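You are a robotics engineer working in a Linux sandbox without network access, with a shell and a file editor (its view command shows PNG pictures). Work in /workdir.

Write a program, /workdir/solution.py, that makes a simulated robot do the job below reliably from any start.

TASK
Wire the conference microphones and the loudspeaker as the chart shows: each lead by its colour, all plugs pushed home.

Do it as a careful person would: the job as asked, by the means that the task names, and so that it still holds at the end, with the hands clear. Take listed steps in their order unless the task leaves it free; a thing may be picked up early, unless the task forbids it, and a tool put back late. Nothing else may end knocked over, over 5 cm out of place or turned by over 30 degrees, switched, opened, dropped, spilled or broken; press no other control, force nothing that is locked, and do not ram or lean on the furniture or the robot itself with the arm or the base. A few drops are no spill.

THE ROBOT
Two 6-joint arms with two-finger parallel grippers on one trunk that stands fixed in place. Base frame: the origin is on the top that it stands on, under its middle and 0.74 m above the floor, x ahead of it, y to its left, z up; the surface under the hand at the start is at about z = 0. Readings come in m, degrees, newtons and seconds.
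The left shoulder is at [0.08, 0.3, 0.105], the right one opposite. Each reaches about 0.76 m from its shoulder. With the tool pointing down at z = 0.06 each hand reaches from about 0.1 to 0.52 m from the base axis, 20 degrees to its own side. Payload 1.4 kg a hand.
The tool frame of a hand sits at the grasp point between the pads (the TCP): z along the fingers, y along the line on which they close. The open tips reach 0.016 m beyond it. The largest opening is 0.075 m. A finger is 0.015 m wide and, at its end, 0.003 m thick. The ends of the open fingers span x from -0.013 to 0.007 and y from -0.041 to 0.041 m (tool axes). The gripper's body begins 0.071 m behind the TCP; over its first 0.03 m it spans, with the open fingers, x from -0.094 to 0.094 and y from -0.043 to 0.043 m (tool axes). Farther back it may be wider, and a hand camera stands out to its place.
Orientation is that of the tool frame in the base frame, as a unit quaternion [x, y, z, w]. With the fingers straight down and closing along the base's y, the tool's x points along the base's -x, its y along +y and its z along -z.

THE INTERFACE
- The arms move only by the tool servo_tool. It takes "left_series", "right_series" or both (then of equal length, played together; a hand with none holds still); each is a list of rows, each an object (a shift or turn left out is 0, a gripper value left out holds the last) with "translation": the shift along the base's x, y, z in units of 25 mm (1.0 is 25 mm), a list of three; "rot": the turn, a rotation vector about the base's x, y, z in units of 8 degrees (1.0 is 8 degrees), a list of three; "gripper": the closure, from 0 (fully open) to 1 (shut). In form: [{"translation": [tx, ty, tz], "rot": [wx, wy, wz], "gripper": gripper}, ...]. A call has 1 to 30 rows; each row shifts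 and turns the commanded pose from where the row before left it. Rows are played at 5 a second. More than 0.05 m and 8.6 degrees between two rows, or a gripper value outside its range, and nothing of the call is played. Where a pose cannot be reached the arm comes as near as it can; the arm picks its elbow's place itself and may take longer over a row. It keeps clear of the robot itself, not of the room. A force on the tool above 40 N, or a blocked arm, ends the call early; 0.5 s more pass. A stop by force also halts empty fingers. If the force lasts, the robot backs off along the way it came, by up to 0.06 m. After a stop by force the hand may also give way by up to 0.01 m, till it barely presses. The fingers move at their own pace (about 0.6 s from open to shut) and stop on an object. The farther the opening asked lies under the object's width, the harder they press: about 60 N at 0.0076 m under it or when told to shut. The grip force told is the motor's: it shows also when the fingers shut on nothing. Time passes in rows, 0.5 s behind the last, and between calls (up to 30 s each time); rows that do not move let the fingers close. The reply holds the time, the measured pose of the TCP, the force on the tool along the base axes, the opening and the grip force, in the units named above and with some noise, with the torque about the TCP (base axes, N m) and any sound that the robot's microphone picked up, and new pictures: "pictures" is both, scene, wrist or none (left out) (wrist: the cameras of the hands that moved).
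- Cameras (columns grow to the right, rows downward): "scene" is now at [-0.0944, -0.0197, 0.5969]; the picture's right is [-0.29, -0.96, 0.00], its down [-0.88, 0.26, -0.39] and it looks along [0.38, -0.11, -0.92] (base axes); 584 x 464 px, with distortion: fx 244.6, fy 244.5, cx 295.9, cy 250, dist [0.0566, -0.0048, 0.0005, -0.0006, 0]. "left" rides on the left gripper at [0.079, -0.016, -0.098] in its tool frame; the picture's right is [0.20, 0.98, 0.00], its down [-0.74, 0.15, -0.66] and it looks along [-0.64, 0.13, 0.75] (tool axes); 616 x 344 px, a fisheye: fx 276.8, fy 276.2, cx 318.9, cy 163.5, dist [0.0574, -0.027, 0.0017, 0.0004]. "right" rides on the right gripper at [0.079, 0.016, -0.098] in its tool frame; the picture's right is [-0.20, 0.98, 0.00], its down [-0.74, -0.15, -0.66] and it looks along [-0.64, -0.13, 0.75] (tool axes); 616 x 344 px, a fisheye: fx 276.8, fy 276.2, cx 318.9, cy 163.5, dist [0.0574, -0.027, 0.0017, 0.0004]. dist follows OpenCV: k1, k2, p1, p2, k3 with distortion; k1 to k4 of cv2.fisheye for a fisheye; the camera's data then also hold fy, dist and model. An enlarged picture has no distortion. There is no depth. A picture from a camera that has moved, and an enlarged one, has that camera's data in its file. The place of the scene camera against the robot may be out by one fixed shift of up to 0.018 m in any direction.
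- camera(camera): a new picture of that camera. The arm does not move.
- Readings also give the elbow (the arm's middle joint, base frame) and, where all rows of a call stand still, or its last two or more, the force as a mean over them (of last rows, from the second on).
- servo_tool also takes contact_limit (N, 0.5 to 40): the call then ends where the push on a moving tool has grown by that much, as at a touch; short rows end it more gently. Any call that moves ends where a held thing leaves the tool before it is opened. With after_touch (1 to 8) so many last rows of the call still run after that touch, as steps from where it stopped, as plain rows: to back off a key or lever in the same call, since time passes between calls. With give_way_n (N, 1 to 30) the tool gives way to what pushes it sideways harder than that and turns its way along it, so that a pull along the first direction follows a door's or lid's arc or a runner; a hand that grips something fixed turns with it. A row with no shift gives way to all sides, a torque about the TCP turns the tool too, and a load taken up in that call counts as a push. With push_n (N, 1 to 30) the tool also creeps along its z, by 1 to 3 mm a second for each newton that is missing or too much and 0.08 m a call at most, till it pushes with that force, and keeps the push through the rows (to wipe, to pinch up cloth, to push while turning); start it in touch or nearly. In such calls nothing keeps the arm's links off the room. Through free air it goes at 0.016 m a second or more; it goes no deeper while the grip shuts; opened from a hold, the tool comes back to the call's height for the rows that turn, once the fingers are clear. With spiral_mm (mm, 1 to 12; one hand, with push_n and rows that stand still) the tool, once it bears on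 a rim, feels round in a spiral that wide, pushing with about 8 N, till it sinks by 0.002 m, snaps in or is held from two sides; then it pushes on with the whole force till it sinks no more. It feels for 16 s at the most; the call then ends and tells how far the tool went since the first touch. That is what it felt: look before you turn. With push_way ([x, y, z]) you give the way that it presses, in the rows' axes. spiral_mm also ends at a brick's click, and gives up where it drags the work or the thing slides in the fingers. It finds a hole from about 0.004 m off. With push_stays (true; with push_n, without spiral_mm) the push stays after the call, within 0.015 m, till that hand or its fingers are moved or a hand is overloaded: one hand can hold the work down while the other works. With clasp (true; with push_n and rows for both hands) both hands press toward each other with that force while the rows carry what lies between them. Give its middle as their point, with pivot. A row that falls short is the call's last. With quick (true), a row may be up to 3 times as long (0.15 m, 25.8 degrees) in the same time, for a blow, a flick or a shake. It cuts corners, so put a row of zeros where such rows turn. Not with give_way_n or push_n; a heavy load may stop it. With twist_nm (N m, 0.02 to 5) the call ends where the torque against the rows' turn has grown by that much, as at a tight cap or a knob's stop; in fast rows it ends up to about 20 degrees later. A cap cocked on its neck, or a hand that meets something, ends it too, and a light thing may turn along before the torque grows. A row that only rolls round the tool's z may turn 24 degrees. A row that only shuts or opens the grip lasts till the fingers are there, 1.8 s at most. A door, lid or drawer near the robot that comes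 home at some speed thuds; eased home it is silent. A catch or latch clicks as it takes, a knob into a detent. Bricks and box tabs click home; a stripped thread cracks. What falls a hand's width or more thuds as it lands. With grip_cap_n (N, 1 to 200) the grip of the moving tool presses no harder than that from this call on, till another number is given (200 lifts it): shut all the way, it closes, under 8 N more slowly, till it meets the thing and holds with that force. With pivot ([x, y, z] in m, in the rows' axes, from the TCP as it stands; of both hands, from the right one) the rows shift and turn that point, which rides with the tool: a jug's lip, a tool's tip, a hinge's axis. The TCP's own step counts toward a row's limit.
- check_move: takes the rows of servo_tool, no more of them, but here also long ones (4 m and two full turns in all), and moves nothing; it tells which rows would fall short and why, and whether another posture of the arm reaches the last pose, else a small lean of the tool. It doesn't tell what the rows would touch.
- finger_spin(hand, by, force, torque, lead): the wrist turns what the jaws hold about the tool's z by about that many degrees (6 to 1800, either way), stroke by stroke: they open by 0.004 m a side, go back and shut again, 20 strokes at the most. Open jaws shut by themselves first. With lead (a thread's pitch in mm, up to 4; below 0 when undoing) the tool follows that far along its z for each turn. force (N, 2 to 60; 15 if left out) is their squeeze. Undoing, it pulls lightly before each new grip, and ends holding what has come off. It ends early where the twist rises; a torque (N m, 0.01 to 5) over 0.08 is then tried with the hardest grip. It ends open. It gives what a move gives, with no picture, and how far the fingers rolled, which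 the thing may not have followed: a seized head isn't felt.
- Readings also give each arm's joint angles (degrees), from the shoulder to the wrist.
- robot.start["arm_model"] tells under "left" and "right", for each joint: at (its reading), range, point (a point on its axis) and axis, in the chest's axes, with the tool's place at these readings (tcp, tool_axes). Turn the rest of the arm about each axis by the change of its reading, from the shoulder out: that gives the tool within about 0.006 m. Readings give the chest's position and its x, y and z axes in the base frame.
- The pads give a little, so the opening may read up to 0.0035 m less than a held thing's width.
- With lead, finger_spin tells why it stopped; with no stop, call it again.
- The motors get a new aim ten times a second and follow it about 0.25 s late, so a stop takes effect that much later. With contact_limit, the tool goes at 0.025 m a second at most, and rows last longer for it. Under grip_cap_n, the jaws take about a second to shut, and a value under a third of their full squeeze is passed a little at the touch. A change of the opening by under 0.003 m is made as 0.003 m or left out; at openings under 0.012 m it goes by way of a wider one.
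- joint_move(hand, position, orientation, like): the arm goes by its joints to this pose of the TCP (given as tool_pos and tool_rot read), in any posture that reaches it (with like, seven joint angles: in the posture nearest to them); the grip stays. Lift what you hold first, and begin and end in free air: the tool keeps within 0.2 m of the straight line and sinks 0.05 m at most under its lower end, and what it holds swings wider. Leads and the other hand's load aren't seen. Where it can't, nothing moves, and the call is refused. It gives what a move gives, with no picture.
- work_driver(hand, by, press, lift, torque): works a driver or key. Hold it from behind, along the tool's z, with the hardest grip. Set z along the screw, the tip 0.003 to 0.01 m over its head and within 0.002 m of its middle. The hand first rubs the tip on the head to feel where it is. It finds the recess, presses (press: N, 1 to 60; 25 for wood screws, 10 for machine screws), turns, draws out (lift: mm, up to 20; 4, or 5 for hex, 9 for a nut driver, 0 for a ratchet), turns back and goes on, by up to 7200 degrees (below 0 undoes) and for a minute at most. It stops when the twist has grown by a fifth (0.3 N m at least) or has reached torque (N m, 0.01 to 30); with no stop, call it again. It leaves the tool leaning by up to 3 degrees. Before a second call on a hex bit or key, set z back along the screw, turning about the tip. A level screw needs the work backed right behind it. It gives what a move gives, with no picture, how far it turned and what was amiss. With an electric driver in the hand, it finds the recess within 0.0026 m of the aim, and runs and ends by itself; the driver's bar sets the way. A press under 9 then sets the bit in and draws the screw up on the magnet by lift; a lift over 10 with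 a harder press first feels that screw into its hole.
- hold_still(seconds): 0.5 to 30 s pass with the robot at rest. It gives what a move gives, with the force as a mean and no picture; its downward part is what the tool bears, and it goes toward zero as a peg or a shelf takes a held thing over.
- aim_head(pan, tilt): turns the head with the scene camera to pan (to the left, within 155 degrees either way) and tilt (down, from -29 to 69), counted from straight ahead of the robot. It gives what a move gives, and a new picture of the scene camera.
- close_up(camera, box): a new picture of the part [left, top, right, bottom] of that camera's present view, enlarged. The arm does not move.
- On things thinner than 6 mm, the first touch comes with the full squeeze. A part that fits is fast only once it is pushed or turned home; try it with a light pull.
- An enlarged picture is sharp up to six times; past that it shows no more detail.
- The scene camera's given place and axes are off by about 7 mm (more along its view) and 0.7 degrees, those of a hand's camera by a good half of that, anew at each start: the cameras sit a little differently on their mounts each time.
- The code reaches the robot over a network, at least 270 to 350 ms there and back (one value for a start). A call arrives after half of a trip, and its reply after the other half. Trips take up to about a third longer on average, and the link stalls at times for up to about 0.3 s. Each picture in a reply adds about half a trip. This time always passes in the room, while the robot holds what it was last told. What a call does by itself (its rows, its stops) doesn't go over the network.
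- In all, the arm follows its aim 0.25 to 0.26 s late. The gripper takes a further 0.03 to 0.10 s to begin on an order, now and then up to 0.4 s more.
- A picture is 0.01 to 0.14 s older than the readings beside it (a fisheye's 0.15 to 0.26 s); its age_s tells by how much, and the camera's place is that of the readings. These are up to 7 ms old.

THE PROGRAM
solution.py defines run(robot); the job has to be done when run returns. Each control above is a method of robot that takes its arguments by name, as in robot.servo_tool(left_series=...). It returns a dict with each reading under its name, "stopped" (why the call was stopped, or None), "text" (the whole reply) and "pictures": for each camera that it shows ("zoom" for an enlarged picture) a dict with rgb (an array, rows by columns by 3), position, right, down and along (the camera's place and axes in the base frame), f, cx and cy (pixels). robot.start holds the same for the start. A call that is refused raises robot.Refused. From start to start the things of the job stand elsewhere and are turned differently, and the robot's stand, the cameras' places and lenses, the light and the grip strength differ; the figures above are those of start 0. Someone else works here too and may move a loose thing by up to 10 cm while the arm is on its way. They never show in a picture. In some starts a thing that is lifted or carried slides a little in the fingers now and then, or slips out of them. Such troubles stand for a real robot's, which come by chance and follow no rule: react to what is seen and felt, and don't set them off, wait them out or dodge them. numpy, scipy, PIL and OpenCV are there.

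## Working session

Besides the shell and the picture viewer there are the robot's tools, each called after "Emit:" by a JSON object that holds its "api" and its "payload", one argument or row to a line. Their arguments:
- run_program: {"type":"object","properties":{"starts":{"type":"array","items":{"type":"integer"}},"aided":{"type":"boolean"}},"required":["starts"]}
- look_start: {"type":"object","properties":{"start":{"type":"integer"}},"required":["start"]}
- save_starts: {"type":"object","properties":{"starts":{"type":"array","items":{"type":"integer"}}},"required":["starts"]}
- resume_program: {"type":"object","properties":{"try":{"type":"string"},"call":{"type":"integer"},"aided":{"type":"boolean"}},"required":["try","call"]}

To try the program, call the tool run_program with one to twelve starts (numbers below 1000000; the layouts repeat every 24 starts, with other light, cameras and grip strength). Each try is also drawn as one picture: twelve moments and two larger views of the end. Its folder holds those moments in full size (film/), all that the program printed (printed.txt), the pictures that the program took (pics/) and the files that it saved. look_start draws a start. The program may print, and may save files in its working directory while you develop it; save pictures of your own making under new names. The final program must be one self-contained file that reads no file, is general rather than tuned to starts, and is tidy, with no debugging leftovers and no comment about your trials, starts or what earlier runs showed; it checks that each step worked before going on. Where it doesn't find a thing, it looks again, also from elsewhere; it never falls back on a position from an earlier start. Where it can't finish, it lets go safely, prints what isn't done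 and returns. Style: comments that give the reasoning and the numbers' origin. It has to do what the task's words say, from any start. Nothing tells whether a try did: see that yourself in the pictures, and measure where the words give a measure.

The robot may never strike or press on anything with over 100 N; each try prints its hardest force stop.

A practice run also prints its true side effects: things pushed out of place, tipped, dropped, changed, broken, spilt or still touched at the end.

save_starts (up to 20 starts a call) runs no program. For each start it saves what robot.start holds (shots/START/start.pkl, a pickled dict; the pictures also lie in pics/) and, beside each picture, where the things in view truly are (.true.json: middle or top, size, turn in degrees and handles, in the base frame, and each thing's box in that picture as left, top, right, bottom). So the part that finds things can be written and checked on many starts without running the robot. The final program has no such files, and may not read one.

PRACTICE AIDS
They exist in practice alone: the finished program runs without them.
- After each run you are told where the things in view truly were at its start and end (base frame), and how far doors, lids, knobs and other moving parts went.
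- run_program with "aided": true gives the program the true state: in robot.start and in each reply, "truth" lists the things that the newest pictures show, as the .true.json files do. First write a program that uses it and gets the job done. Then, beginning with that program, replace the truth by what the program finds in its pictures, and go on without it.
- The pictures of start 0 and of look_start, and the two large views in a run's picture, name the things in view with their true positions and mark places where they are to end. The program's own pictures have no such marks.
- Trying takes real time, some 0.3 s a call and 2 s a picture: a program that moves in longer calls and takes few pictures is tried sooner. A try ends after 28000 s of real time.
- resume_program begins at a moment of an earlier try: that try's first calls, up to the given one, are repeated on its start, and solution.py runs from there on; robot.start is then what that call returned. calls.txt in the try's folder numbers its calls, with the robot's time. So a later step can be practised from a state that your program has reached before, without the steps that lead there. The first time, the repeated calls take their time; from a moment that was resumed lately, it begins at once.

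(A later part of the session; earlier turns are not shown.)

```bash
cd /workdir && cat src/60_bench.py src/70_plan.py
```

```text
# ------------------------------------------------------------------------------------------------
# What stands on the table, and ways for the arms between it
# ------------------------------------------------------------------------------------------------

# In a unit's frame: a microphone's gooseneck with its head, as balls, and the loudspeaker's tower.
GOOSENECK = np.array([(77, 0, z, 7) for z in range(5, 120, 16)]
                     + [(72, 0, 135, 7), (66, 0, 152, 7), (56, 0, 178, 16)]) * MM
TOWER = np.array([(32, -52, 0), (92, 52, 110)]) * MM
MAST = np.array([(-0.15, -0.04, 0), (0.01, 0.04, 0.7)])  # carries the head; in the base frame


def box(pose, corners):
    """The middle and the half sizes of a box between two corners."""
    low, high = np.asarray(corners)
    return pose @ shift(*(low + high) / 2), (high - low) / 2


class Bench:
    """The things that the arms have to keep clear of."""

    def __init__(self):
        self.units = make_units()
        self.head_fix = np.eye(4)  # the head camera's error, as far as it is known
        self.row = None  # a frame on the table under the middle of the units, x toward the chart
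        self.plugged = {}  # (unit, socket) -> colour
        self.clutter = np.zeros((0, 3))  # points on the leads that lie about
        self.arms = []  # the balls of arms that stand in the way
        self.whim = 0  # chance in the plans' costs, so that a way that has failed is not tried for ever

    def vary(self):
        self.whim = min(self.whim + 1, 4)

    def beside(self, *arms):
        bench = copy(self)
        bench.arms = list(arms)
        return bench

    def socket(self, key):
        return self.units[key[0]].socket(key[1])

    def mark_row(self):
        spots = np.array([unit.pose[:3, 3] for unit in self.units.values()])
        along = np.linalg.svd(spots - spots.mean(0))[2][0]
        along *= np.sign(along @ sum(unit.pose[:3, Y] for unit in self.units.values()))
        self.row = shift(*spots.mean(0)[:2]) @ turn(Z, np.arctan2(-along[X], along[Y]))

    def correct(self, error):
        """Shift all that the head camera has shown, and will show."""
        self.head_fix = shift(*error) @ self.head_fix
        for unit in self.units.values():
            unit.pose = shift(*error) @ unit.pose

    def casings(self):
        return [box(unit.pose, [(UNIT_FRONT, -unit.width / 2, -UNIT_HEIGHT),
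                                (UNIT_BACK, unit.width / 2, 0)]) for unit in self.units.values()]

    def boxes(self):
        chart = box(self.row @ CHART_FOOT, [(0, -0.24, 0), (0.1, 0.25, 0.32)])
        wall = box(self.row, [(0.30, -2, 0), (1, 2, 2)])
        return self.casings() + [box(self.units["SPEAKER"].pose, TOWER), chart, wall,
                                 box(np.eye(4), MAST)]

    def balls(self):
        """The goosenecks, and the plugs that are in, with the upright part of their cables."""
        stub = np.array([(0, 0, z, 11) for z in (12, 30, 48)]) * MM
        groups = [(unit.pose, GOOSENECK) for unit in self.units.values() if "OUT" in unit.sockets]
        groups += [(self.socket(key), stub) for key in self.plugged]
        return (np.vstack([place(pose, balls[:, :3]) for pose, balls in groups]),
                np.concatenate([balls[:, 3] for _, balls in groups]))

    def clearance(self, balls, table=True):
        """The narrowest gap between an arm's balls and the table with all that stands on it."""
        centres, radii = balls
        gaps = table * [centres[..., Z]] + [box_distance(centres, *each) for each in self.boxes()]
        return np.min([(np.min(gaps, 0) - radii).min(-1), ball_clearance(balls, self.balls())]
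                      + [ball_clearance(balls, arm) - 0.02 for arm in self.arms], 0)


def rest_joints(yaw=0.0, out=0.22, height=0.33, pitch=50 * DEG):
    """An arm folded up over its base: above all on the table, and out of the head camera's way."""
    return joints_for("left", shift(*ARM_BASE["left"][:2]) @ turn(Z, yaw) @ shift(out, 0, height)
                      @ turn(Y, np.pi - pitch))


def plan_route(start, goal, room, pace):
    """A path for some arms along which `room` (their joint angles -> metres to spare) stays ample.

    It is the shortest way through some random postures between the two ends and the folded arms;
    a leg is only checked once a shortest way would use it.
    """
    ends = np.array([start, goal])
    end_room = room(ends)
    for wanted, count in ((0.03, 120), (0.02, 200), (0.008, 300)):
        def free(q):  # near an end that has little room, less will have to do
            away = tool_distance(q[:, None], ends).mean(-1)
            return room(q) > np.minimum((end_room - 4 * MM + 0.1 * away).min(1), wanted)

        mix = RANDOM.dirichlet([0.6, 0.6, 0.35], count * len(start) ** 2)
        nodes = np.tensordot(mix, np.broadcast_arrays(start, goal, rest_joints()), 1)
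        nodes[..., 0] = mix[:, :2] @ ends[..., 0] / mix[:, :2].sum(1, keepdims=True)
        nodes += RANDOM.normal(size=nodes.shape) * RANDOM.uniform(0, 20 * DEG, (len(mix), 1, 1))
        nodes = np.vstack([ends, nodes[free(nodes) & (joint_room(nodes).min(-1) > 2 * DEG)][:count]])
        levers = [0.4, 0.4, 0.35, 0.25, 0.2, 0.08]  # of the joints, in metres
        weighted = (nodes * levers).reshape(len(nodes), -1)
        legs = length(weighted[:, None] - weighted) + 0.01
        for _ in range(count):
            before = dijkstra(legs, indices=1, return_predecessors=True)[1]
            if before[0] < 0:
                break
            path, node = [], 0
            while node != 1:
                a, b = nodes[node], nodes[before[node]]
                if not free(joint_line(a, b, 0.012, 3 * DEG)).all():
                    legs[node, before[node]] = legs[before[node], node] = 0
                    break
                path.append(joint_line(a, b, pace))
                node = before[node]
            else:
                return np.vstack(path)
    raise Setback("there is no free way for the arm")
# ------------------------------------------------------------------------------------------------
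# Choosing grips and places.  Many choices are drawn up, each gets a cost, and the cheapest is taken.
# ------------------------------------------------------------------------------------------------

# From where a hand first looks, in its tool frame: the arms may be 0.03 m off, and against each
# other 0.045 m.  The shift to the camera's side keeps the goal near the middle of the picture.
STAND_OFF = shift(0.02, 0, -0.062)
LOOK_OPENING, NEAR_OPENING = 0.06, 0.034
BETWEEN_ARMS = np.array([0.25, 0.0])  # where both hands reach best
LEASH = 0.22  # a cable is 0.325 m long; 0.03 m at each end runs straight on, the rest is slack
TAIL = np.array([PLUG_TAIL - 0.03, 0, 0])  # where that straight end stops
# The way of a hand that lays a lead out: how far behind the place where the far plug is to end,
# and how high.  That plug hangs 0.3 m below the hand; it is set down, and then drawn straight.
LAY_OUT = np.array([(-0.12, 0.37), (-0.08, 0.28), (0.05, 0.2), (0.17, 0.1), (0.29, 0.06)])
DETOUR = 14  # the cost of laying a plug down and picking it up again; an easy step costs 0 to 2
LINE_OF_SIGHT = np.array([-0.57, 0, 0.82])  # from a hand's camera to its fingertips
# A plug that is home, in its socket's frame: nose down, its y toward the front.
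SEATED = shift(z=PLUG_FACE) @ turn(Y, 90 * DEG) @ turn(X, -90 * DEG)
# Plans stay this far inside the joints' ranges, to leave room for steering by sight.  A straight
# elbow and a wrist swayed by a right angle steer badly, so they get more.
SPARE_LOW, SPARE_HIGH = np.array([[6, 6, 22, 7, 14, 8], [6, 6, 6, 7, 14, 8]]) * DEG


def grasp(lean, along, depth):
    """The tool's pose in a plug's frame, the jaws closing along the plug's y.

    At a `lean` of 0 the fingers come straight down on the lying plug, the camera over its cable;
    at 90 degrees they come from behind, at -90 from the front.  The point `along` the plug's axis
    lies `depth` behind the middle of the fingertips.
    """
    return shift(x=along) @ turn(Y, np.pi - lean) @ shift(z=depth - FINGERTIP[0, Z])


def plugging_grasp(pitch):
    """By the wide faces, so that the hand leans toward the front by `pitch` when the plug is in."""
    return turn(X, 90 * DEG) @ grasp(90 * DEG + pitch, 0, 6 * MM)


def nose_grasp(plug, lean):
    """By the nose, as deep as leaves the fingers' edges a little room before the plug's body."""
    grasps = grasp(lean, 0, 3 * MM * np.abs(np.cos(lean)))
    edges = place(grasps, np.array([(5, 0, 16), (-5, 0, 16), (-13, 0, 8)]) * MM)
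    room = 7 * MM if plug.is_round else 4.5 * MM
    return shift(x=PLUG_FACE + room - edges[..., X].min(-1)) @ grasps


def improve(rough_costs, fine_costs, whim, middle, spread):
    """The lowest cost and its row of numbers, sought at random and then round the best ones.

    `fine_costs` take long to work out, and are only added where the rough ones leave a chance.
    """
    samples, costs = np.zeros((0, len(middle))), np.zeros(0)
    wave = RANDOM.normal(0, 0.7 / spread)
    for share in np.geomspace(0.6, 0.1, 7):
        if len(samples):
            new = RANDOM.normal(RANDOM.choice(samples, 600), share * spread)
        else:
            new = RANDOM.normal(middle, spread, (15000, len(middle)))
        rough = rough_costs(new) + whim / 2 * np.sin((new - middle) @ wave)
        best = np.argsort(rough)[:min(np.isfinite(rough).sum(), 200 if len(samples) else 600)]
        if len(best):
            samples = np.vstack([samples, new[best]])
            costs = np.r_[costs, rough[best] + fine_costs(new[best])]
            best = np.argsort(costs)[:min(np.isfinite(costs).sum(), 12)]
            samples, costs = samples[best], costs[best]
    return (costs[0], samples[0]) if len(samples) else (np.inf, middle)


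def posture_cost(hand, tools):
    q = joints_for(hand, tools)
    spare = np.minimum(q - JOINT_LOW - SPARE_LOW, JOINT_HIGH - SPARE_HIGH - q).min(-1)
    return np.where(spare > 0, 1 - ramp(spare, 0, 12 * DEG), np.inf)


def swollen(balls, points):
    """Balls that allow for a hand whose place at some point is known, but its turn only to 3°."""
    centres, radii = balls
    return centres, radii + 3 * DEG * length(centres - points[..., None, :])


def stand_cost(bench, hand, tools, opening, by_sight=False):
    """How awkward tool poses are; infinite where out of reach or too near to something.

    A hand that is steered `by_sight` of what stands on the table may come much nearer to it.  If
    need be, a fingertip may slide down a casing's side.
    """
    costs = posture_cost(hand, tools)
    fine = np.isfinite(costs)
    balls = arm_balls(hand, joints_for(hand, tools[fine]), opening)
    if by_sight:
        balls = swollen(balls, place(tools[fine], [0, 0, FINGERTIP[0, Z]]))
    room = np.minimum(bench.clearance(balls, table=not by_sight) - (0 if by_sight else 0.015),
                      foot_clearance(hand, tools[fine]) - 0.01)
    room[(balls[0][..., Z] < balls[1] - 2 * MM).any(-1)] = -1
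    costs[fine] += np.interp(room / MM, [-3, 3, 20], [8, 1.5, 0], left=np.inf)
    return costs


def approach_cost(bench, hand, tools, opening, by_sight=False):
    """The cost of standing at tool poses and of coming to them along the fingers."""
    return (stand_cost(bench, hand, tools, opening, by_sight)
            + stand_cost(bench, hand, tools @ STAND_OFF, LOOK_OPENING, by_sight))


def clutter_distance(points, clutter):
    return cKDTree(clutter[:, :2]).query(points[..., :2])[0]


# -- picking up ----------------------------------------------------------------------------------

@dataclass
class Pick:
    cost: float
    hand: str
    part: str
    pose: np.ndarray  # of the plug
    grasp: np.ndarray
    opening: float


def plan_pick(bench, hand, plug, pose, onward):
    """The best way for a hand to pick up a plug; `onward` gives the cost of going on with each part.

    On the body, leans round 20 degrees leave the nose free for the other hand; those round 165 are
    the same with the hand turned about.  On the nose, leans round -25 and 210 leave the body free.
    """
    ends = place(pose, [(PLUG_TAIL, 0, 0), (plug.tip, 0, 0)])
    clutter = bench.clutter[line_distance(bench.clutter, *ends) > 0.015]
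    picks = []
    for part, opening in (("body", 34), ("body", 25), ("nose", 30), ("boot", 20)):
        if part not in onward:
            continue
        leans = ([*range(-40, 1, 8), *range(198, 231, 6)] if part == "nose"
                 else [*range(-30, 61, 10), *range(150, 211, 10)])
        quarter, tilt, lean = choices(range(4), range(-24, 25, 12), leans)
        if part == "nose":
            grasps = nose_grasp(plug, lean * DEG)
            costs = np.minimum(np.abs(lean + 25), np.abs(lean - 210)) / 10
        else:
            grasps = grasp(lean * DEG, (-1 if part == "body" else -20) * MM, 3.5 * MM)
            costs = np.minimum(np.abs(lean - 20), np.abs(lean - 165) + 30) / 20
        grasps = turn(X, (90 * quarter + tilt) * DEG) @ grasps
        jaws = place(pose @ grasps, grid(0, np.linspace(-1, 1, 7) * opening / 2, 16) * MM)
        costs += (approach_cost(bench, hand, pose @ grasps, opening * MM, True) + onward[part]
                  + 4 * ramp(clutter_distance(jaws, clutter).min(1), 8 * MM, 2 * MM)
                  + np.abs(tilt) / 10 + (opening < 30) + bench.whim * RANDOM.random(len(lean)))
        picks.append(Pick(costs.min(), hand, part, pose, grasps[costs.argmin()], opening * MM))
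    return cheapest(picks)


def cheapest(options):
    return min(options, key=lambda option: option.cost)


# -- plugging in ---------------------------------------------------------------------------------

def plugging_costs(bench, hand, plug, key, grasps):
    """The ways round that a plug may sit in a socket, and their costs (rows) for some grasps."""
    seats = SEATED @ turn(X, plug.alike * DEG)
    local = seats[:, None] @ grasps
    aside = np.abs(np.arctan2(local[..., Y, Z], local[..., X, Z])).ravel()
    tools = bench.socket(key) @ local.reshape(-1, 4, 4)
    above = shift(z=plug.tip - PLUG_FACE + 0.01) @ tools
    costs = (approach_cost(bench, hand, above, 2 * PLUG_RADIUS, True)
             + stand_cost(bench, hand, tools, 2 * PLUG_RADIUS, True)
             + np.where(aside < 55 * DEG, aside / (20 * DEG), np.inf))  # it steers by the label
    return seats, costs.reshape(len(seats), -1)


def plan_seat(bench, hand, plug, key, held):
    """The pose in a socket's frame in which a hand can put the plug that it holds."""
    seats, costs = plugging_costs(bench, hand, plug, key, inverse(held))
    # With the plug further from the fingers' line, the camera would not see into the socket.
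    if costs.min() == np.inf or not 0.3 < held[X, X] < 0.88 or held[Z, X] < 0:
        raise Setback(f"the {hand} hand cannot plug in with this grip")
    return seats[costs.argmin()]


def plan_plugging(bench, hand, plug, key):
    """The cost and the best grasp for plugging into a socket.

    The more the hand leans, the further it is from the goosenecks and the loudspeaker's tower, but
    the flatter is its camera's view of the socket.  A grasp may come out 3 degrees steeper.
    """
    pitches = np.arange(30, 55, 3)
    grasps = plugging_grasp(pitches * DEG)
    costs = plugging_costs(bench, hand, plug, key, grasps)[1].min(0) + (pitches - 30) / 5
    costs = (costs[1:] + costs[:-1]) / 2
    return costs.min(), grasps[1 + costs.argmin()]


def plan_waiting(bench, helper, held, key, work):
    """The tool pose in which the helper holds a lead's other plug while the worker is at `work`.

    That is well within the cable's reach, its tail toward the socket, and over the bare table.
    """
    worker, tail = OTHER[helper], place(bench.socket(key) @ SEATED, TAIL)
    back = shift(*0.05 * UP - 0.06 * bench.row[:3, X]) @ work
    crowded = bench.beside(*(arm_balls(worker, joints_for(worker, tool), NEAR_OPENING)
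                             for tool in (work, back)))

    def tools_for(samples):
        x, y, z, yaw, pitch, roll = samples.T
        yaw = yaw + np.arctan2(y - ARM_BASE[helper][Y], x - ARM_BASE[helper][X])
        return shift(x, y, z) @ turn(Z, yaw) @ turn(Y, np.pi - pitch) @ turn(Z, roll)

    def rough_costs(samples):
        tools = tools_for(samples)
        poses = tools @ held
        way = place(poses, TAIL) - tail
        return (posture_cost(helper, tools) + np.abs(poses[:, Z, 3] - 0.09) / 0.04
                + np.interp(length(way), [0.12, 0.15, 0.2], [0, 1, 8], right=np.inf)
                - 1.5 * (poses[:, :3, X] * way).sum(1) / length(way)
                + 3 * ramp(way @ bench.row[:3, X], -0.08, -0.03)
                + 3 * ramp(line_clearance(work, tail, tail + way), 0.03, 0))

    def fine_costs(samples):
        return stand_cost(crowded, helper, tools_for(samples), 0.01)

    cost, best = improve(rough_costs, fine_costs, bench.whim,
                         np.r_[tail[:2] - 0.1 * bench.row[:2, X], 0.12, 0, 45 * DEG, 0],
                         np.r_[0.12, 0.15, 0.04, 25 * DEG, 25 * DEG, 60 * DEG])
    if cost == np.inf:
        raise Setback(f"the {helper} hand has no place to wait")
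    return tools_for(best)


# -- passing from hand to hand -------------------------------------------------------------------

def hands_clear(grasp_a, grasps_b):
    """Whether two hands on one plug keep clear of each other, either of them open."""
    def bulk(grasps, opening):
        centres, radii = hand_balls(opening)
        return swollen((place(grasps, centres), radii), np.zeros(3))

    return np.all([ball_clearance(bulk(grasp_a, a), bulk(grasps_b, b)) > -1 * MM
                   for a, b in ((0.016, NEAR_OPENING), (NEAR_OPENING, 0.008))], 0)


@dataclass
class Meeting:
    cost: float
    pose: np.ndarray = None  # of the plug
    grasps: dict = None  # by hand


def plan_meeting(bench, plug, worker, hold, vice, anchor, near):
    """Where the worker, with the grasp `hold`, and the helper, with `vice`, can share a plug.

    The plug stays about level with the worker above it: the cable then hangs down out of the way.
    Staying low and `near` where the lead lies disturbs it least.  If the cable is fast at an
    `anchor`, its length is a hard limit, and the worker's camera must not get behind it.  The
    cameras should look down, as the table is a plainer background than the room, against which a
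    white plug hardly shows at all.
    """
    helper = OTHER[worker]
    vices = turn(X, plug.alike * DEG) @ vice
    vices = vices[hands_clear(hold, vices)]
    if not len(vices):
        return Meeting(np.inf)
    wrist_up = np.arctan2(-hold[Y, Z], -hold[Z, Z])

    def meetings(samples):
        side, x, y, z, yaw, dip, roll = samples.T
        # Halfway between straight across and straight at the helper's base suits both arms.
        yaw = yaw + np.arctan2(ARM_BASE[helper][Y] - y, (ARM_BASE[helper][X] - x) / 2)
        poses = shift(x, y, z) @ turn(Z, yaw) @ turn(Y, dip) @ turn(X, wrist_up + roll)
        return poses, {helper: vices[np.int_(side % 1 * len(vices))], worker: hold}

    def rough_costs(samples):
        poses, grasps = meetings(samples)
        costs = length(samples[:, 5:]) / (30 * DEG) + np.abs(poses[:, Z, 3] - 0.12) / 0.04
        for hand, each in grasps.items():
            tools = poses @ each
            rise = tools[:, Z, :3] @ LINE_OF_SIGHT
            costs += (posture_cost(hand, tools) + ramp(rise, -0.1, 0.5)
                      + 4 * (plug.colour == "white") * ramp(rise, -0.7, 0))
        if anchor is None:
            return costs + np.maximum(length(place(poses, TAIL) - near) - 0.14, 0) / 0.05
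        cable = line_clearance(poses @ hold, poses[:, :3, 3], anchor)
        stretch = length(place(poses, TAIL) - anchor)
        return (costs + 5 * ramp(cable, 0.05, 0)
                + np.interp(stretch, [0.05, 0.13, LEASH - 0.02, LEASH], [2, 0, 1, 3], right=np.inf))

    def fine_costs(samples):
        poses, grasps = meetings(samples)
        return sum(approach_cost(bench, hand, poses @ each, NEAR_OPENING)
                   for hand, each in grasps.items())

    middle = BETWEEN_ARMS if anchor is None else (BETWEEN_ARMS + anchor[:2]) / 2
    cost, best = improve(rough_costs, fine_costs, bench.whim, np.r_[0, middle, 0.16, 0, 0, 0],
                         np.r_[0.5, 0.07, 0.09, 0.04, 35 * DEG, 22 * DEG, 35 * DEG])
    return Meeting(cost, *meetings(best))


def plan_regrip(bench, plug, worker, hold, final, anchor, near):
    """The meeting at which the helper takes a plug, so that it can give it back in a `final` grasp.

    The helper best comes in line with the nose and takes it by its narrow sides.
    """
    best = Meeting(np.inf)
    for slant, quarter in itertools.product((0, 35, -35, 60), [0] if plug.is_round else [0, 1]):
        cost = abs(slant) / 20 + quarter
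        if cost + 4 < best.cost:  # else it could not be much better
            vice = turn(X, quarter * 90 * DEG) @ nose_grasp(plug, (slant - 90) * DEG)
            first, second = (plan_meeting(bench, plug, worker, each, vice, anchor, near)
                             for each in (hold, final))
            best = cheapest([best, replace(first, cost=cost + first.cost + second.cost)])
    return best


# -- laying down ---------------------------------------------------------------------------------

def lying_cost(bench, hand, poses, grasps):
    """How badly plugs lie for being picked up with one of some grasps.

    A plug never lands just as it is meant to, so it needs room round it and may be turned.
    """
    ends = place(poses, [TAIL, -TAIL])
    costs = 4 * ramp(bench.clearance((ends, np.zeros(2)), table=False), 0.06, 0.01)
    for spring in (-25, 0, 25):
        costs += np.min([np.minimum(stand_cost(bench, hand, poses @ turn(Z, spring * DEG) @ each,
                                               NEAR_OPENING, True), 4) for each in grasps], 0)
    return costs


def plan_lay_down(bench, hand, plug, held, near, anchor=None):
    """The tool pose that lays a held plug down near a point, so that it is easy to take again."""
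    corners = np.vstack([place(held, plug.corners), *fingers(FINGER_CORNERS, NEAR_OPENING)])
    again = [grasp(20 * DEG, 0, 0), turn(X, np.pi) @ grasp(165 * DEG, 0, 0)]

    def tools_for(samples):
        x, y, yaw, lean = samples.T
        tools = shift(x, y) @ turn(Z, yaw) @ turn(Y, np.pi - lean)
        return shift(z=3 * MM - place(tools, corners)[..., Z].min(-1)) @ tools

    def rough_costs(samples):
        tools = tools_for(samples)
        poses = tools @ held
        costs = (length((poses[:, :3, 3] - near)[:, :2]) / 0.04 + 5 * np.abs(poses[:, Z, X])
                 + 4 * ramp(clutter_distance(poses[:, :3, 3], bench.clutter), 0.05, 0.01)
                 + posture_cost(hand, tools) + 9 * ramp(np.abs(samples[:, 3]), 28 * DEG, 40 * DEG))
        if anchor is not None:  # the further from it, the less the cable lifts the plug's tail
            costs += np.interp(length(place(poses, TAIL) - anchor), [0.1, LEASH - 0.03, LEASH],
                               [4, 0, 3], right=np.inf)
        return costs

    def fine_costs(samples):
        tools = tools_for(samples)
        poses = tools @ held
        lying = shift(*poses[:, :2, 3].T, PLUG_RADIUS) @ turn(Z, heading(poses))
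        return (approach_cost(bench, hand, shift(z=0.03) @ tools, NEAR_OPENING)
                + lying_cost(bench, hand, lying, again))

    cost, best = improve(rough_costs, fine_costs, bench.whim, np.r_[near[:2], 0, 0],
                         np.r_[0.07, 0.07, 2, 25 * DEG])
    if cost == np.inf:
        raise Setback("there is no place to lay the plug down")
    return tools_for(best)


LAY_PITCH = [45]


def plan_lay_out(bench, worker, plug):
    """The tool poses by which the worker lays a lead out, and the spot where its far plug ends.

    That is a clear spot with the plug's nose toward the helper, though the cable's curl may draw it
    0.1 m further.  The hand goes along the row with its camera leading.  It leans well forward, so
    that the curl lies down flat instead of arching up and rolling the far plug over.
    """
    helper = OTHER[worker]
    grasps = [turn(X, np.pi) @ nose_grasp(plug, 210 * DEG)]
    behind, heights = LAY_OUT.T[..., None]
    across = heading(bench.row) + np.sign(ARM_BASE[helper][Y]) * 90 * DEG

    def landings(samples):
        x, y, yaw, _ = np.transpose(samples)
        return shift(x, y, PLUG_RADIUS) @ turn(Z, across + yaw)

    def ways(samples):
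        poses, lean = landings(samples), np.transpose(samples)[3]
        x, y, _ = np.moveaxis((poses @ shift(x=-behind))[..., :3, 3], -1, 0)
        yaw = np.arctan2(y - ARM_BASE[worker][Y], x - ARM_BASE[worker][X])
        pitch = lean + (60 * DEG - lean) * ramp(heights, 0.06, 0.34)
        roll = np.clip(wrap(yaw[-1] - heading(poses)), -98 * DEG, 98 * DEG)
        return shift(x, y, heights) @ turn(Z, yaw) @ turn(Y, np.pi - pitch) @ turn(Z, roll)

    def rough_costs(samples):
        track = place(landings(samples), grid(np.linspace(-0.06, 0.03, 4), 0, 0))
        return (posture_cost(worker, ways(samples)).mean(0) + np.abs(samples[:, 2]) / (15 * DEG)
                + np.abs(samples[:, 3] - LAY_PITCH[0] * DEG) / (10 * DEG)
                + 4 * ramp(clutter_distance(track, bench.clutter), 0.05, 0.01).mean(1))

    def fine_costs(samples):
        cable = place(landings(samples), grid([0, -0.08, -0.16, -0.24], 0, 0))
        return (sum(stand_cost(bench, worker, tools, 2 * PLUG_RADIUS) for tools in ways(samples))
                + 6 * ramp(bench.clearance((cable, np.zeros(4)), table=False), 0.13, 0.02)
                + np.mean([lying_cost(bench, helper, landings(samples) @ shift(*off), grasps)
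                           for off in ((0, -0.03), (0, 0.03), (-0.1, 0))], 0))

    cost, best = improve(rough_costs, fine_costs, bench.whim, np.r_[BETWEEN_ARMS, 0, 40 * DEG],
                         np.r_[0.05, 0.08, 15 * DEG, 15 * DEG])
    if cost == np.inf:
        raise Setback("there is no place to lay the lead out")
    return ways([best])[:, 0], landings(best)[:3, 3]
```

```bash
cd /workdir && cat src/80_sight.py src/30_view.py
```

```text
# ------------------------------------------------------------------------------------------------
# What the head camera finds on the table
# ------------------------------------------------------------------------------------------------

TILE = 0.22  # the radius of a view with about a pixel to the millimetre
TILES = grid((0.46, 0.22, 0.7), (0, -0.28, 0.28, -0.56, 0.56), 0.02).reshape(-1, 3)


class Lookout:
    def __init__(self, rig, bench):
        self.rig, self.bench = rig, bench
        self.pan = None
        self.duds = []  # the places where a hand has gone for a plug in vain

    def view(self, middle, radius):
        """Turns the head only for what lies far to a side, where the lens is least true."""
        pan = 30 * round(np.arctan2(middle[Y], middle[X] + 0.3) / (75 * DEG))
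        if pan != self.pan:
            self.rig.call("aim_head", pan=pan, tilt=50)
            self.pan = pan
        return head_view(self.rig, middle, radius, self.bench.head_fix)

    def find_units(self):
        """Search the table for all units.  Their known height shows the camera's error in that."""
        units, sightings = self.bench.units, []
        for middle in TILES:
            view = self.view(middle, TILE)
            sightings += sight_units(view, middle, 0.3, units.values())
            fits = best_sightings(sightings)
            if sum(fit.support > 0.75 for fit in fits.values()) == len(units):
                break
        if len(fits) < len(units):
            raise Setback(f"not in sight: {', '.join(set(units) - set(fits))}")
        height = np.median([fit.pose[Z, 3] for fit in fits.values()])
        for name, fit in fits.items():
            units[name].pose = at_level(view, fit.pose, height)
        self.bench.correct(UP * (UNIT_HEIGHT - height))
        self.bench.mark_row()

    def read_chart(self):
        row = self.bench.row
        units = sorted(self.bench.units.values(), key=lambda unit: -unit.pose[:3, 3] @ row[:3, Y])
        guess = row @ CHART_FOOT @ shift(z=0.2)
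        return Chart(units).read(self.view(guess[:3, 3], TILE), guess)

    def review(self, unit):
        """Follow a unit that has been moved, and strike off plugs that are no longer in it."""
        bench = self.bench
        plugs = {key: Plug(colour) for key, colour in bench.plugged.items() if key[0] == unit.name}
        middle = unit.pose[:3, 3]
        view = self.view(middle, TILE)
        fit = locate(view, unit, unit.pose @ turn(Z, np.array([0, -6, 6]) * DEG),
                     (30, 30, 5, 0.01, 0.01, 8), 0.02,
                     [place(bench.socket(key) @ SEATED, plug.body) for key, plug in plugs.items()])
        if fit.support < 0.65:
            sightings = sight_units(view, middle, TILE, bench.units.values())
            fit = clearly_better(fit, best_sightings(sightings).get(unit.name, fit))
        if fit.support < 0.5:  # something hides it; the hand's camera will have to find it
            return
        unit.pose = at_level(view, fit.pose, UNIT_HEIGHT)
        for key, plug in plugs.items():
            seated = bench.socket(key) @ SEATED
            if fit_outline(view, plug, seated, (2, 2, 2, 1, 1, 1), 3 * MM).support < 0.3:
                del bench.plugged[key]

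    def loose_plugs(self, plug, near, count, further=7):
        """The poses of up to `count` plugs that lie `near` a point, or in some `further` views."""
        fits = []
        for middle in [near, *TILES[np.argsort(length(TILES - near))[:further]]]:
            view = self.view(middle, TILE)
            if middle is near:
                self.note_clutter(view, middle)
            for pixel in plug_spots(view, plug.colour, view.scale(middle)):
                fits += [fit_loose_plug(view, plug, pixel, level)
                         for level in self.levels(view, pixel)]
            found = []
            for fit in sorted(fits, key=lambda fit: -self.trust(fit)):
                pixel = view.pixels(fit.pose[:3, 3])
                if fit.support > 0.58 and all(length(view.pixels(other.pose[:3, 3]) - pixel)
                                              > 0.012 * view.scale(middle) for other in found):
                    found.append(fit)
            if sum(self.trust(fit) > 0.72 for fit in found) >= count:
                break
        return [fit.pose for fit in found[:count] if self.trust(fit) > self.trust(found[0]) - 0.2]

    def trust(self, fit):
        return fit.support - 0.06 * sum(length(fit.pose[:3, 3] - dud) < 0.015 for dud in self.duds)

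    def levels(self, view, pixel):
        """What a loose plug that is seen at a pixel may rest on: the table, or a unit's top."""
        bench = self.bench
        not_loose = ([(bench.socket(key) @ SEATED, 0.015) for key in bench.plugged]
                     + [(self.rig.tool(hand), 0.06) for hand in HANDS])
        for level in (0, UNIT_HEIGHT):
            spot = view.at_height(pixel, level + PLUG_RADIUS)
            sight = np.linspace(spot, (spot + view.eye) / 2, 100)
            borne = level == 0 or min(box_distance(spot, *each) for each in bench.casings()) < 0.012
            in_sight = min(box_distance(sight, *each).min() for each in bench.boxes()) > -7 * MM
            if borne and in_sight and all(length(sight - pose[:3, 3]).min() > radius
                                          for pose, radius in not_loose):
                yield level

    def note_clutter(self, view, middle):
        """Note where leads lie before the units, so that the fingers can keep off them."""
        mask = np.any([lead_mask(view, colour, view.scale(middle)) for colour in COLOURS], 0)
        spots = view.at_height(2 * np.argwhere(mask[::2, ::2])[:, ::-1], PLUG_RADIUS)
        self.bench.clutter = spots[place(inverse(self.bench.row), spots)[:, X] < UNIT_FRONT - 0.02]


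def at_level(view, pose, height):
    """A pose, slid along the line of sight to a height."""
    middle = pose[:3, 3]
    return shift(*view.at_height(view.pixels(middle), height) - middle) @ pose
# ------------------------------------------------------------------------------------------------
# Pictures
# ------------------------------------------------------------------------------------------------

class View:
    """A picture with its camera's pose (x right, y down, z ahead), corrected by `fix`."""

    def __init__(self, picture, fix=np.eye(4)):
        self.rgb = np.asarray(picture["rgb"], np.float32)
        self.focus = picture["f"]
        self.centre = np.array([picture["cx"], picture["cy"]])
        self.size = np.array(self.rgb.shape[1::-1])
        self.bulge = np.ravel(picture.get("dist", (0, 0)))[:2]
        pose = shift(*picture["position"])
        pose[:3, :3] = np.column_stack([picture[axis] for axis in ("right", "down", "along")])
        self.pose = fix @ pose
        self.eye = self.pose[:3, 3]
        self.from_base = inverse(self.pose)

    def pixels(self, points):
        local = place(self.from_base, points)
        flat = local[..., :2] / np.maximum(local[..., 2:], 0.01)
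        square = np.minimum((flat ** 2).sum(-1, keepdims=True), 4)
        return self.centre + self.focus * flat * np.polyval([*self.bulge[::-1], 1], square)

    def rays(self, pixels):
        flat = (np.asarray(pixels) - self.centre) / self.focus
        rays = np.concatenate([flat, np.ones_like(flat[..., :1])], -1) @ self.pose[:3, :3].T
        return rays / length(rays)[..., None]

    def at_height(self, pixels, height):
        rays = self.rays(pixels)
        return self.eye + rays * (height - self.eye[Z]) / np.minimum(rays[..., 2:], -0.01)

    def scale(self, point):
        """Pixels to the metre at a point."""
        return self.focus / max(place(self.from_base, point)[Z], 0.01)

    def shows(self, pixels, border=2):
        return ((pixels >= border) & (pixels < self.size - border)).all(-1)


def sample(image, pixels):
    """An image's values at any array of pixel positions."""
    grid = np.asarray(pixels, np.float32).reshape(len(pixels), -1, 2)
    values = cv2.remap(image, grid, None, cv2.INTER_LINEAR, borderMode=cv2.BORDER_REPLICATE)
    return values.reshape(pixels.shape[:-1] + image.shape[2:])


def head_view(rig, point, radius, fix=np.eye(4)):
    """An enlarged picture of the head camera that shows `radius` metres round a point."""
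    wide = View(rig.cameras["scene"], fix)
    half = np.clip(radius * wide.scale(point), 20, 0.45 * wide.size[Y])
    middle = np.clip(wide.pixels(point), half, wide.size - half)
    box = np.r_[middle - half, middle + half].tolist()
    return View(rig.call("close_up", camera="scene", box=box)["pictures"]["zoom"], fix)


def hand_view(rig, hand, spread, rise=0.0):
    """An enlarged picture of a hand's camera, reaching `spread` radians to each side.

    The fingertips are about in its middle; `rise` shifts it toward where they point.
    """
    wide = View(rig.cameras[hand])
    half = min(spread * wide.focus, wide.size[Y] / 2 - 2)
    middle = np.clip(wide.centre - [0, rise * wide.focus], half, wide.size - half)
    box = np.r_[middle - half, middle + half].tolist()
    picture = rig.call("close_up", camera=hand, box=box)["pictures"]["zoom"]
    return View(picture, rig.tool(hand) @ rig.mount[hand] @ inverse(View(picture).pose))


FINGERTIP = np.array([[4.5, 1.7, 16.0]]) * MM  # the point of a finger that its camera sees foremost


def fingertip_pixels(view, backdrop):
    """The two fingertips, as what has come dark into the view since `backdrop`; right one first."""
    ratio = cv2.GaussianBlur((view.rgb.sum(2) + 9) / (backdrop.rgb.sum(2) + 9), (0, 0), 1.0)
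    ratio /= np.median(ratio[:len(ratio) // 4])  # no finger comes here: it shows the exposure
    labels, _ = ndimage.label(ndimage.binary_opening(ratio < 0.75, iterations=2))
    sizes = np.bincount(labels.ravel())[1:]
    tips = []
    for label in np.argsort(-sizes)[:2] + 1:
        rows, columns = np.nonzero(labels == label)
        width = np.sum(rows == rows.min() + 30)  # some 2.5 mm down, a tip is 2 to 3 mm wide
        if len(rows) > 5000 and rows.min() > 0 and 12 < width < 60:
            tips.append((columns[rows < rows.min() + 8].mean(), rows.min()))
    return np.array(sorted(tips, reverse=True)) if len(tips) == 2 else None


def fit_mount(sightings):
    """The hand camera's error that explains where the fingertips were seen at some openings."""
    def misfit(vector):
        unfix = inverse(from_vector(vector))
        pixels = [view.pixels(place(tool @ unfix, np.vstack(fingers(FINGERTIP, opening)))) - tips
                  for view, tool, opening, tips in sightings]
        # The robot's description puts the error at some 4 mm and 0.4 degrees.
        return np.r_[np.ravel(pixels), vector[:3] / (4 * MM), vector[3:] / (0.4 * DEG)]

    result = least_squares(misfit, np.zeros(6), x_scale=MM)
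    return from_vector(result.x) if np.abs(result.fun).max() < 5 else None
```

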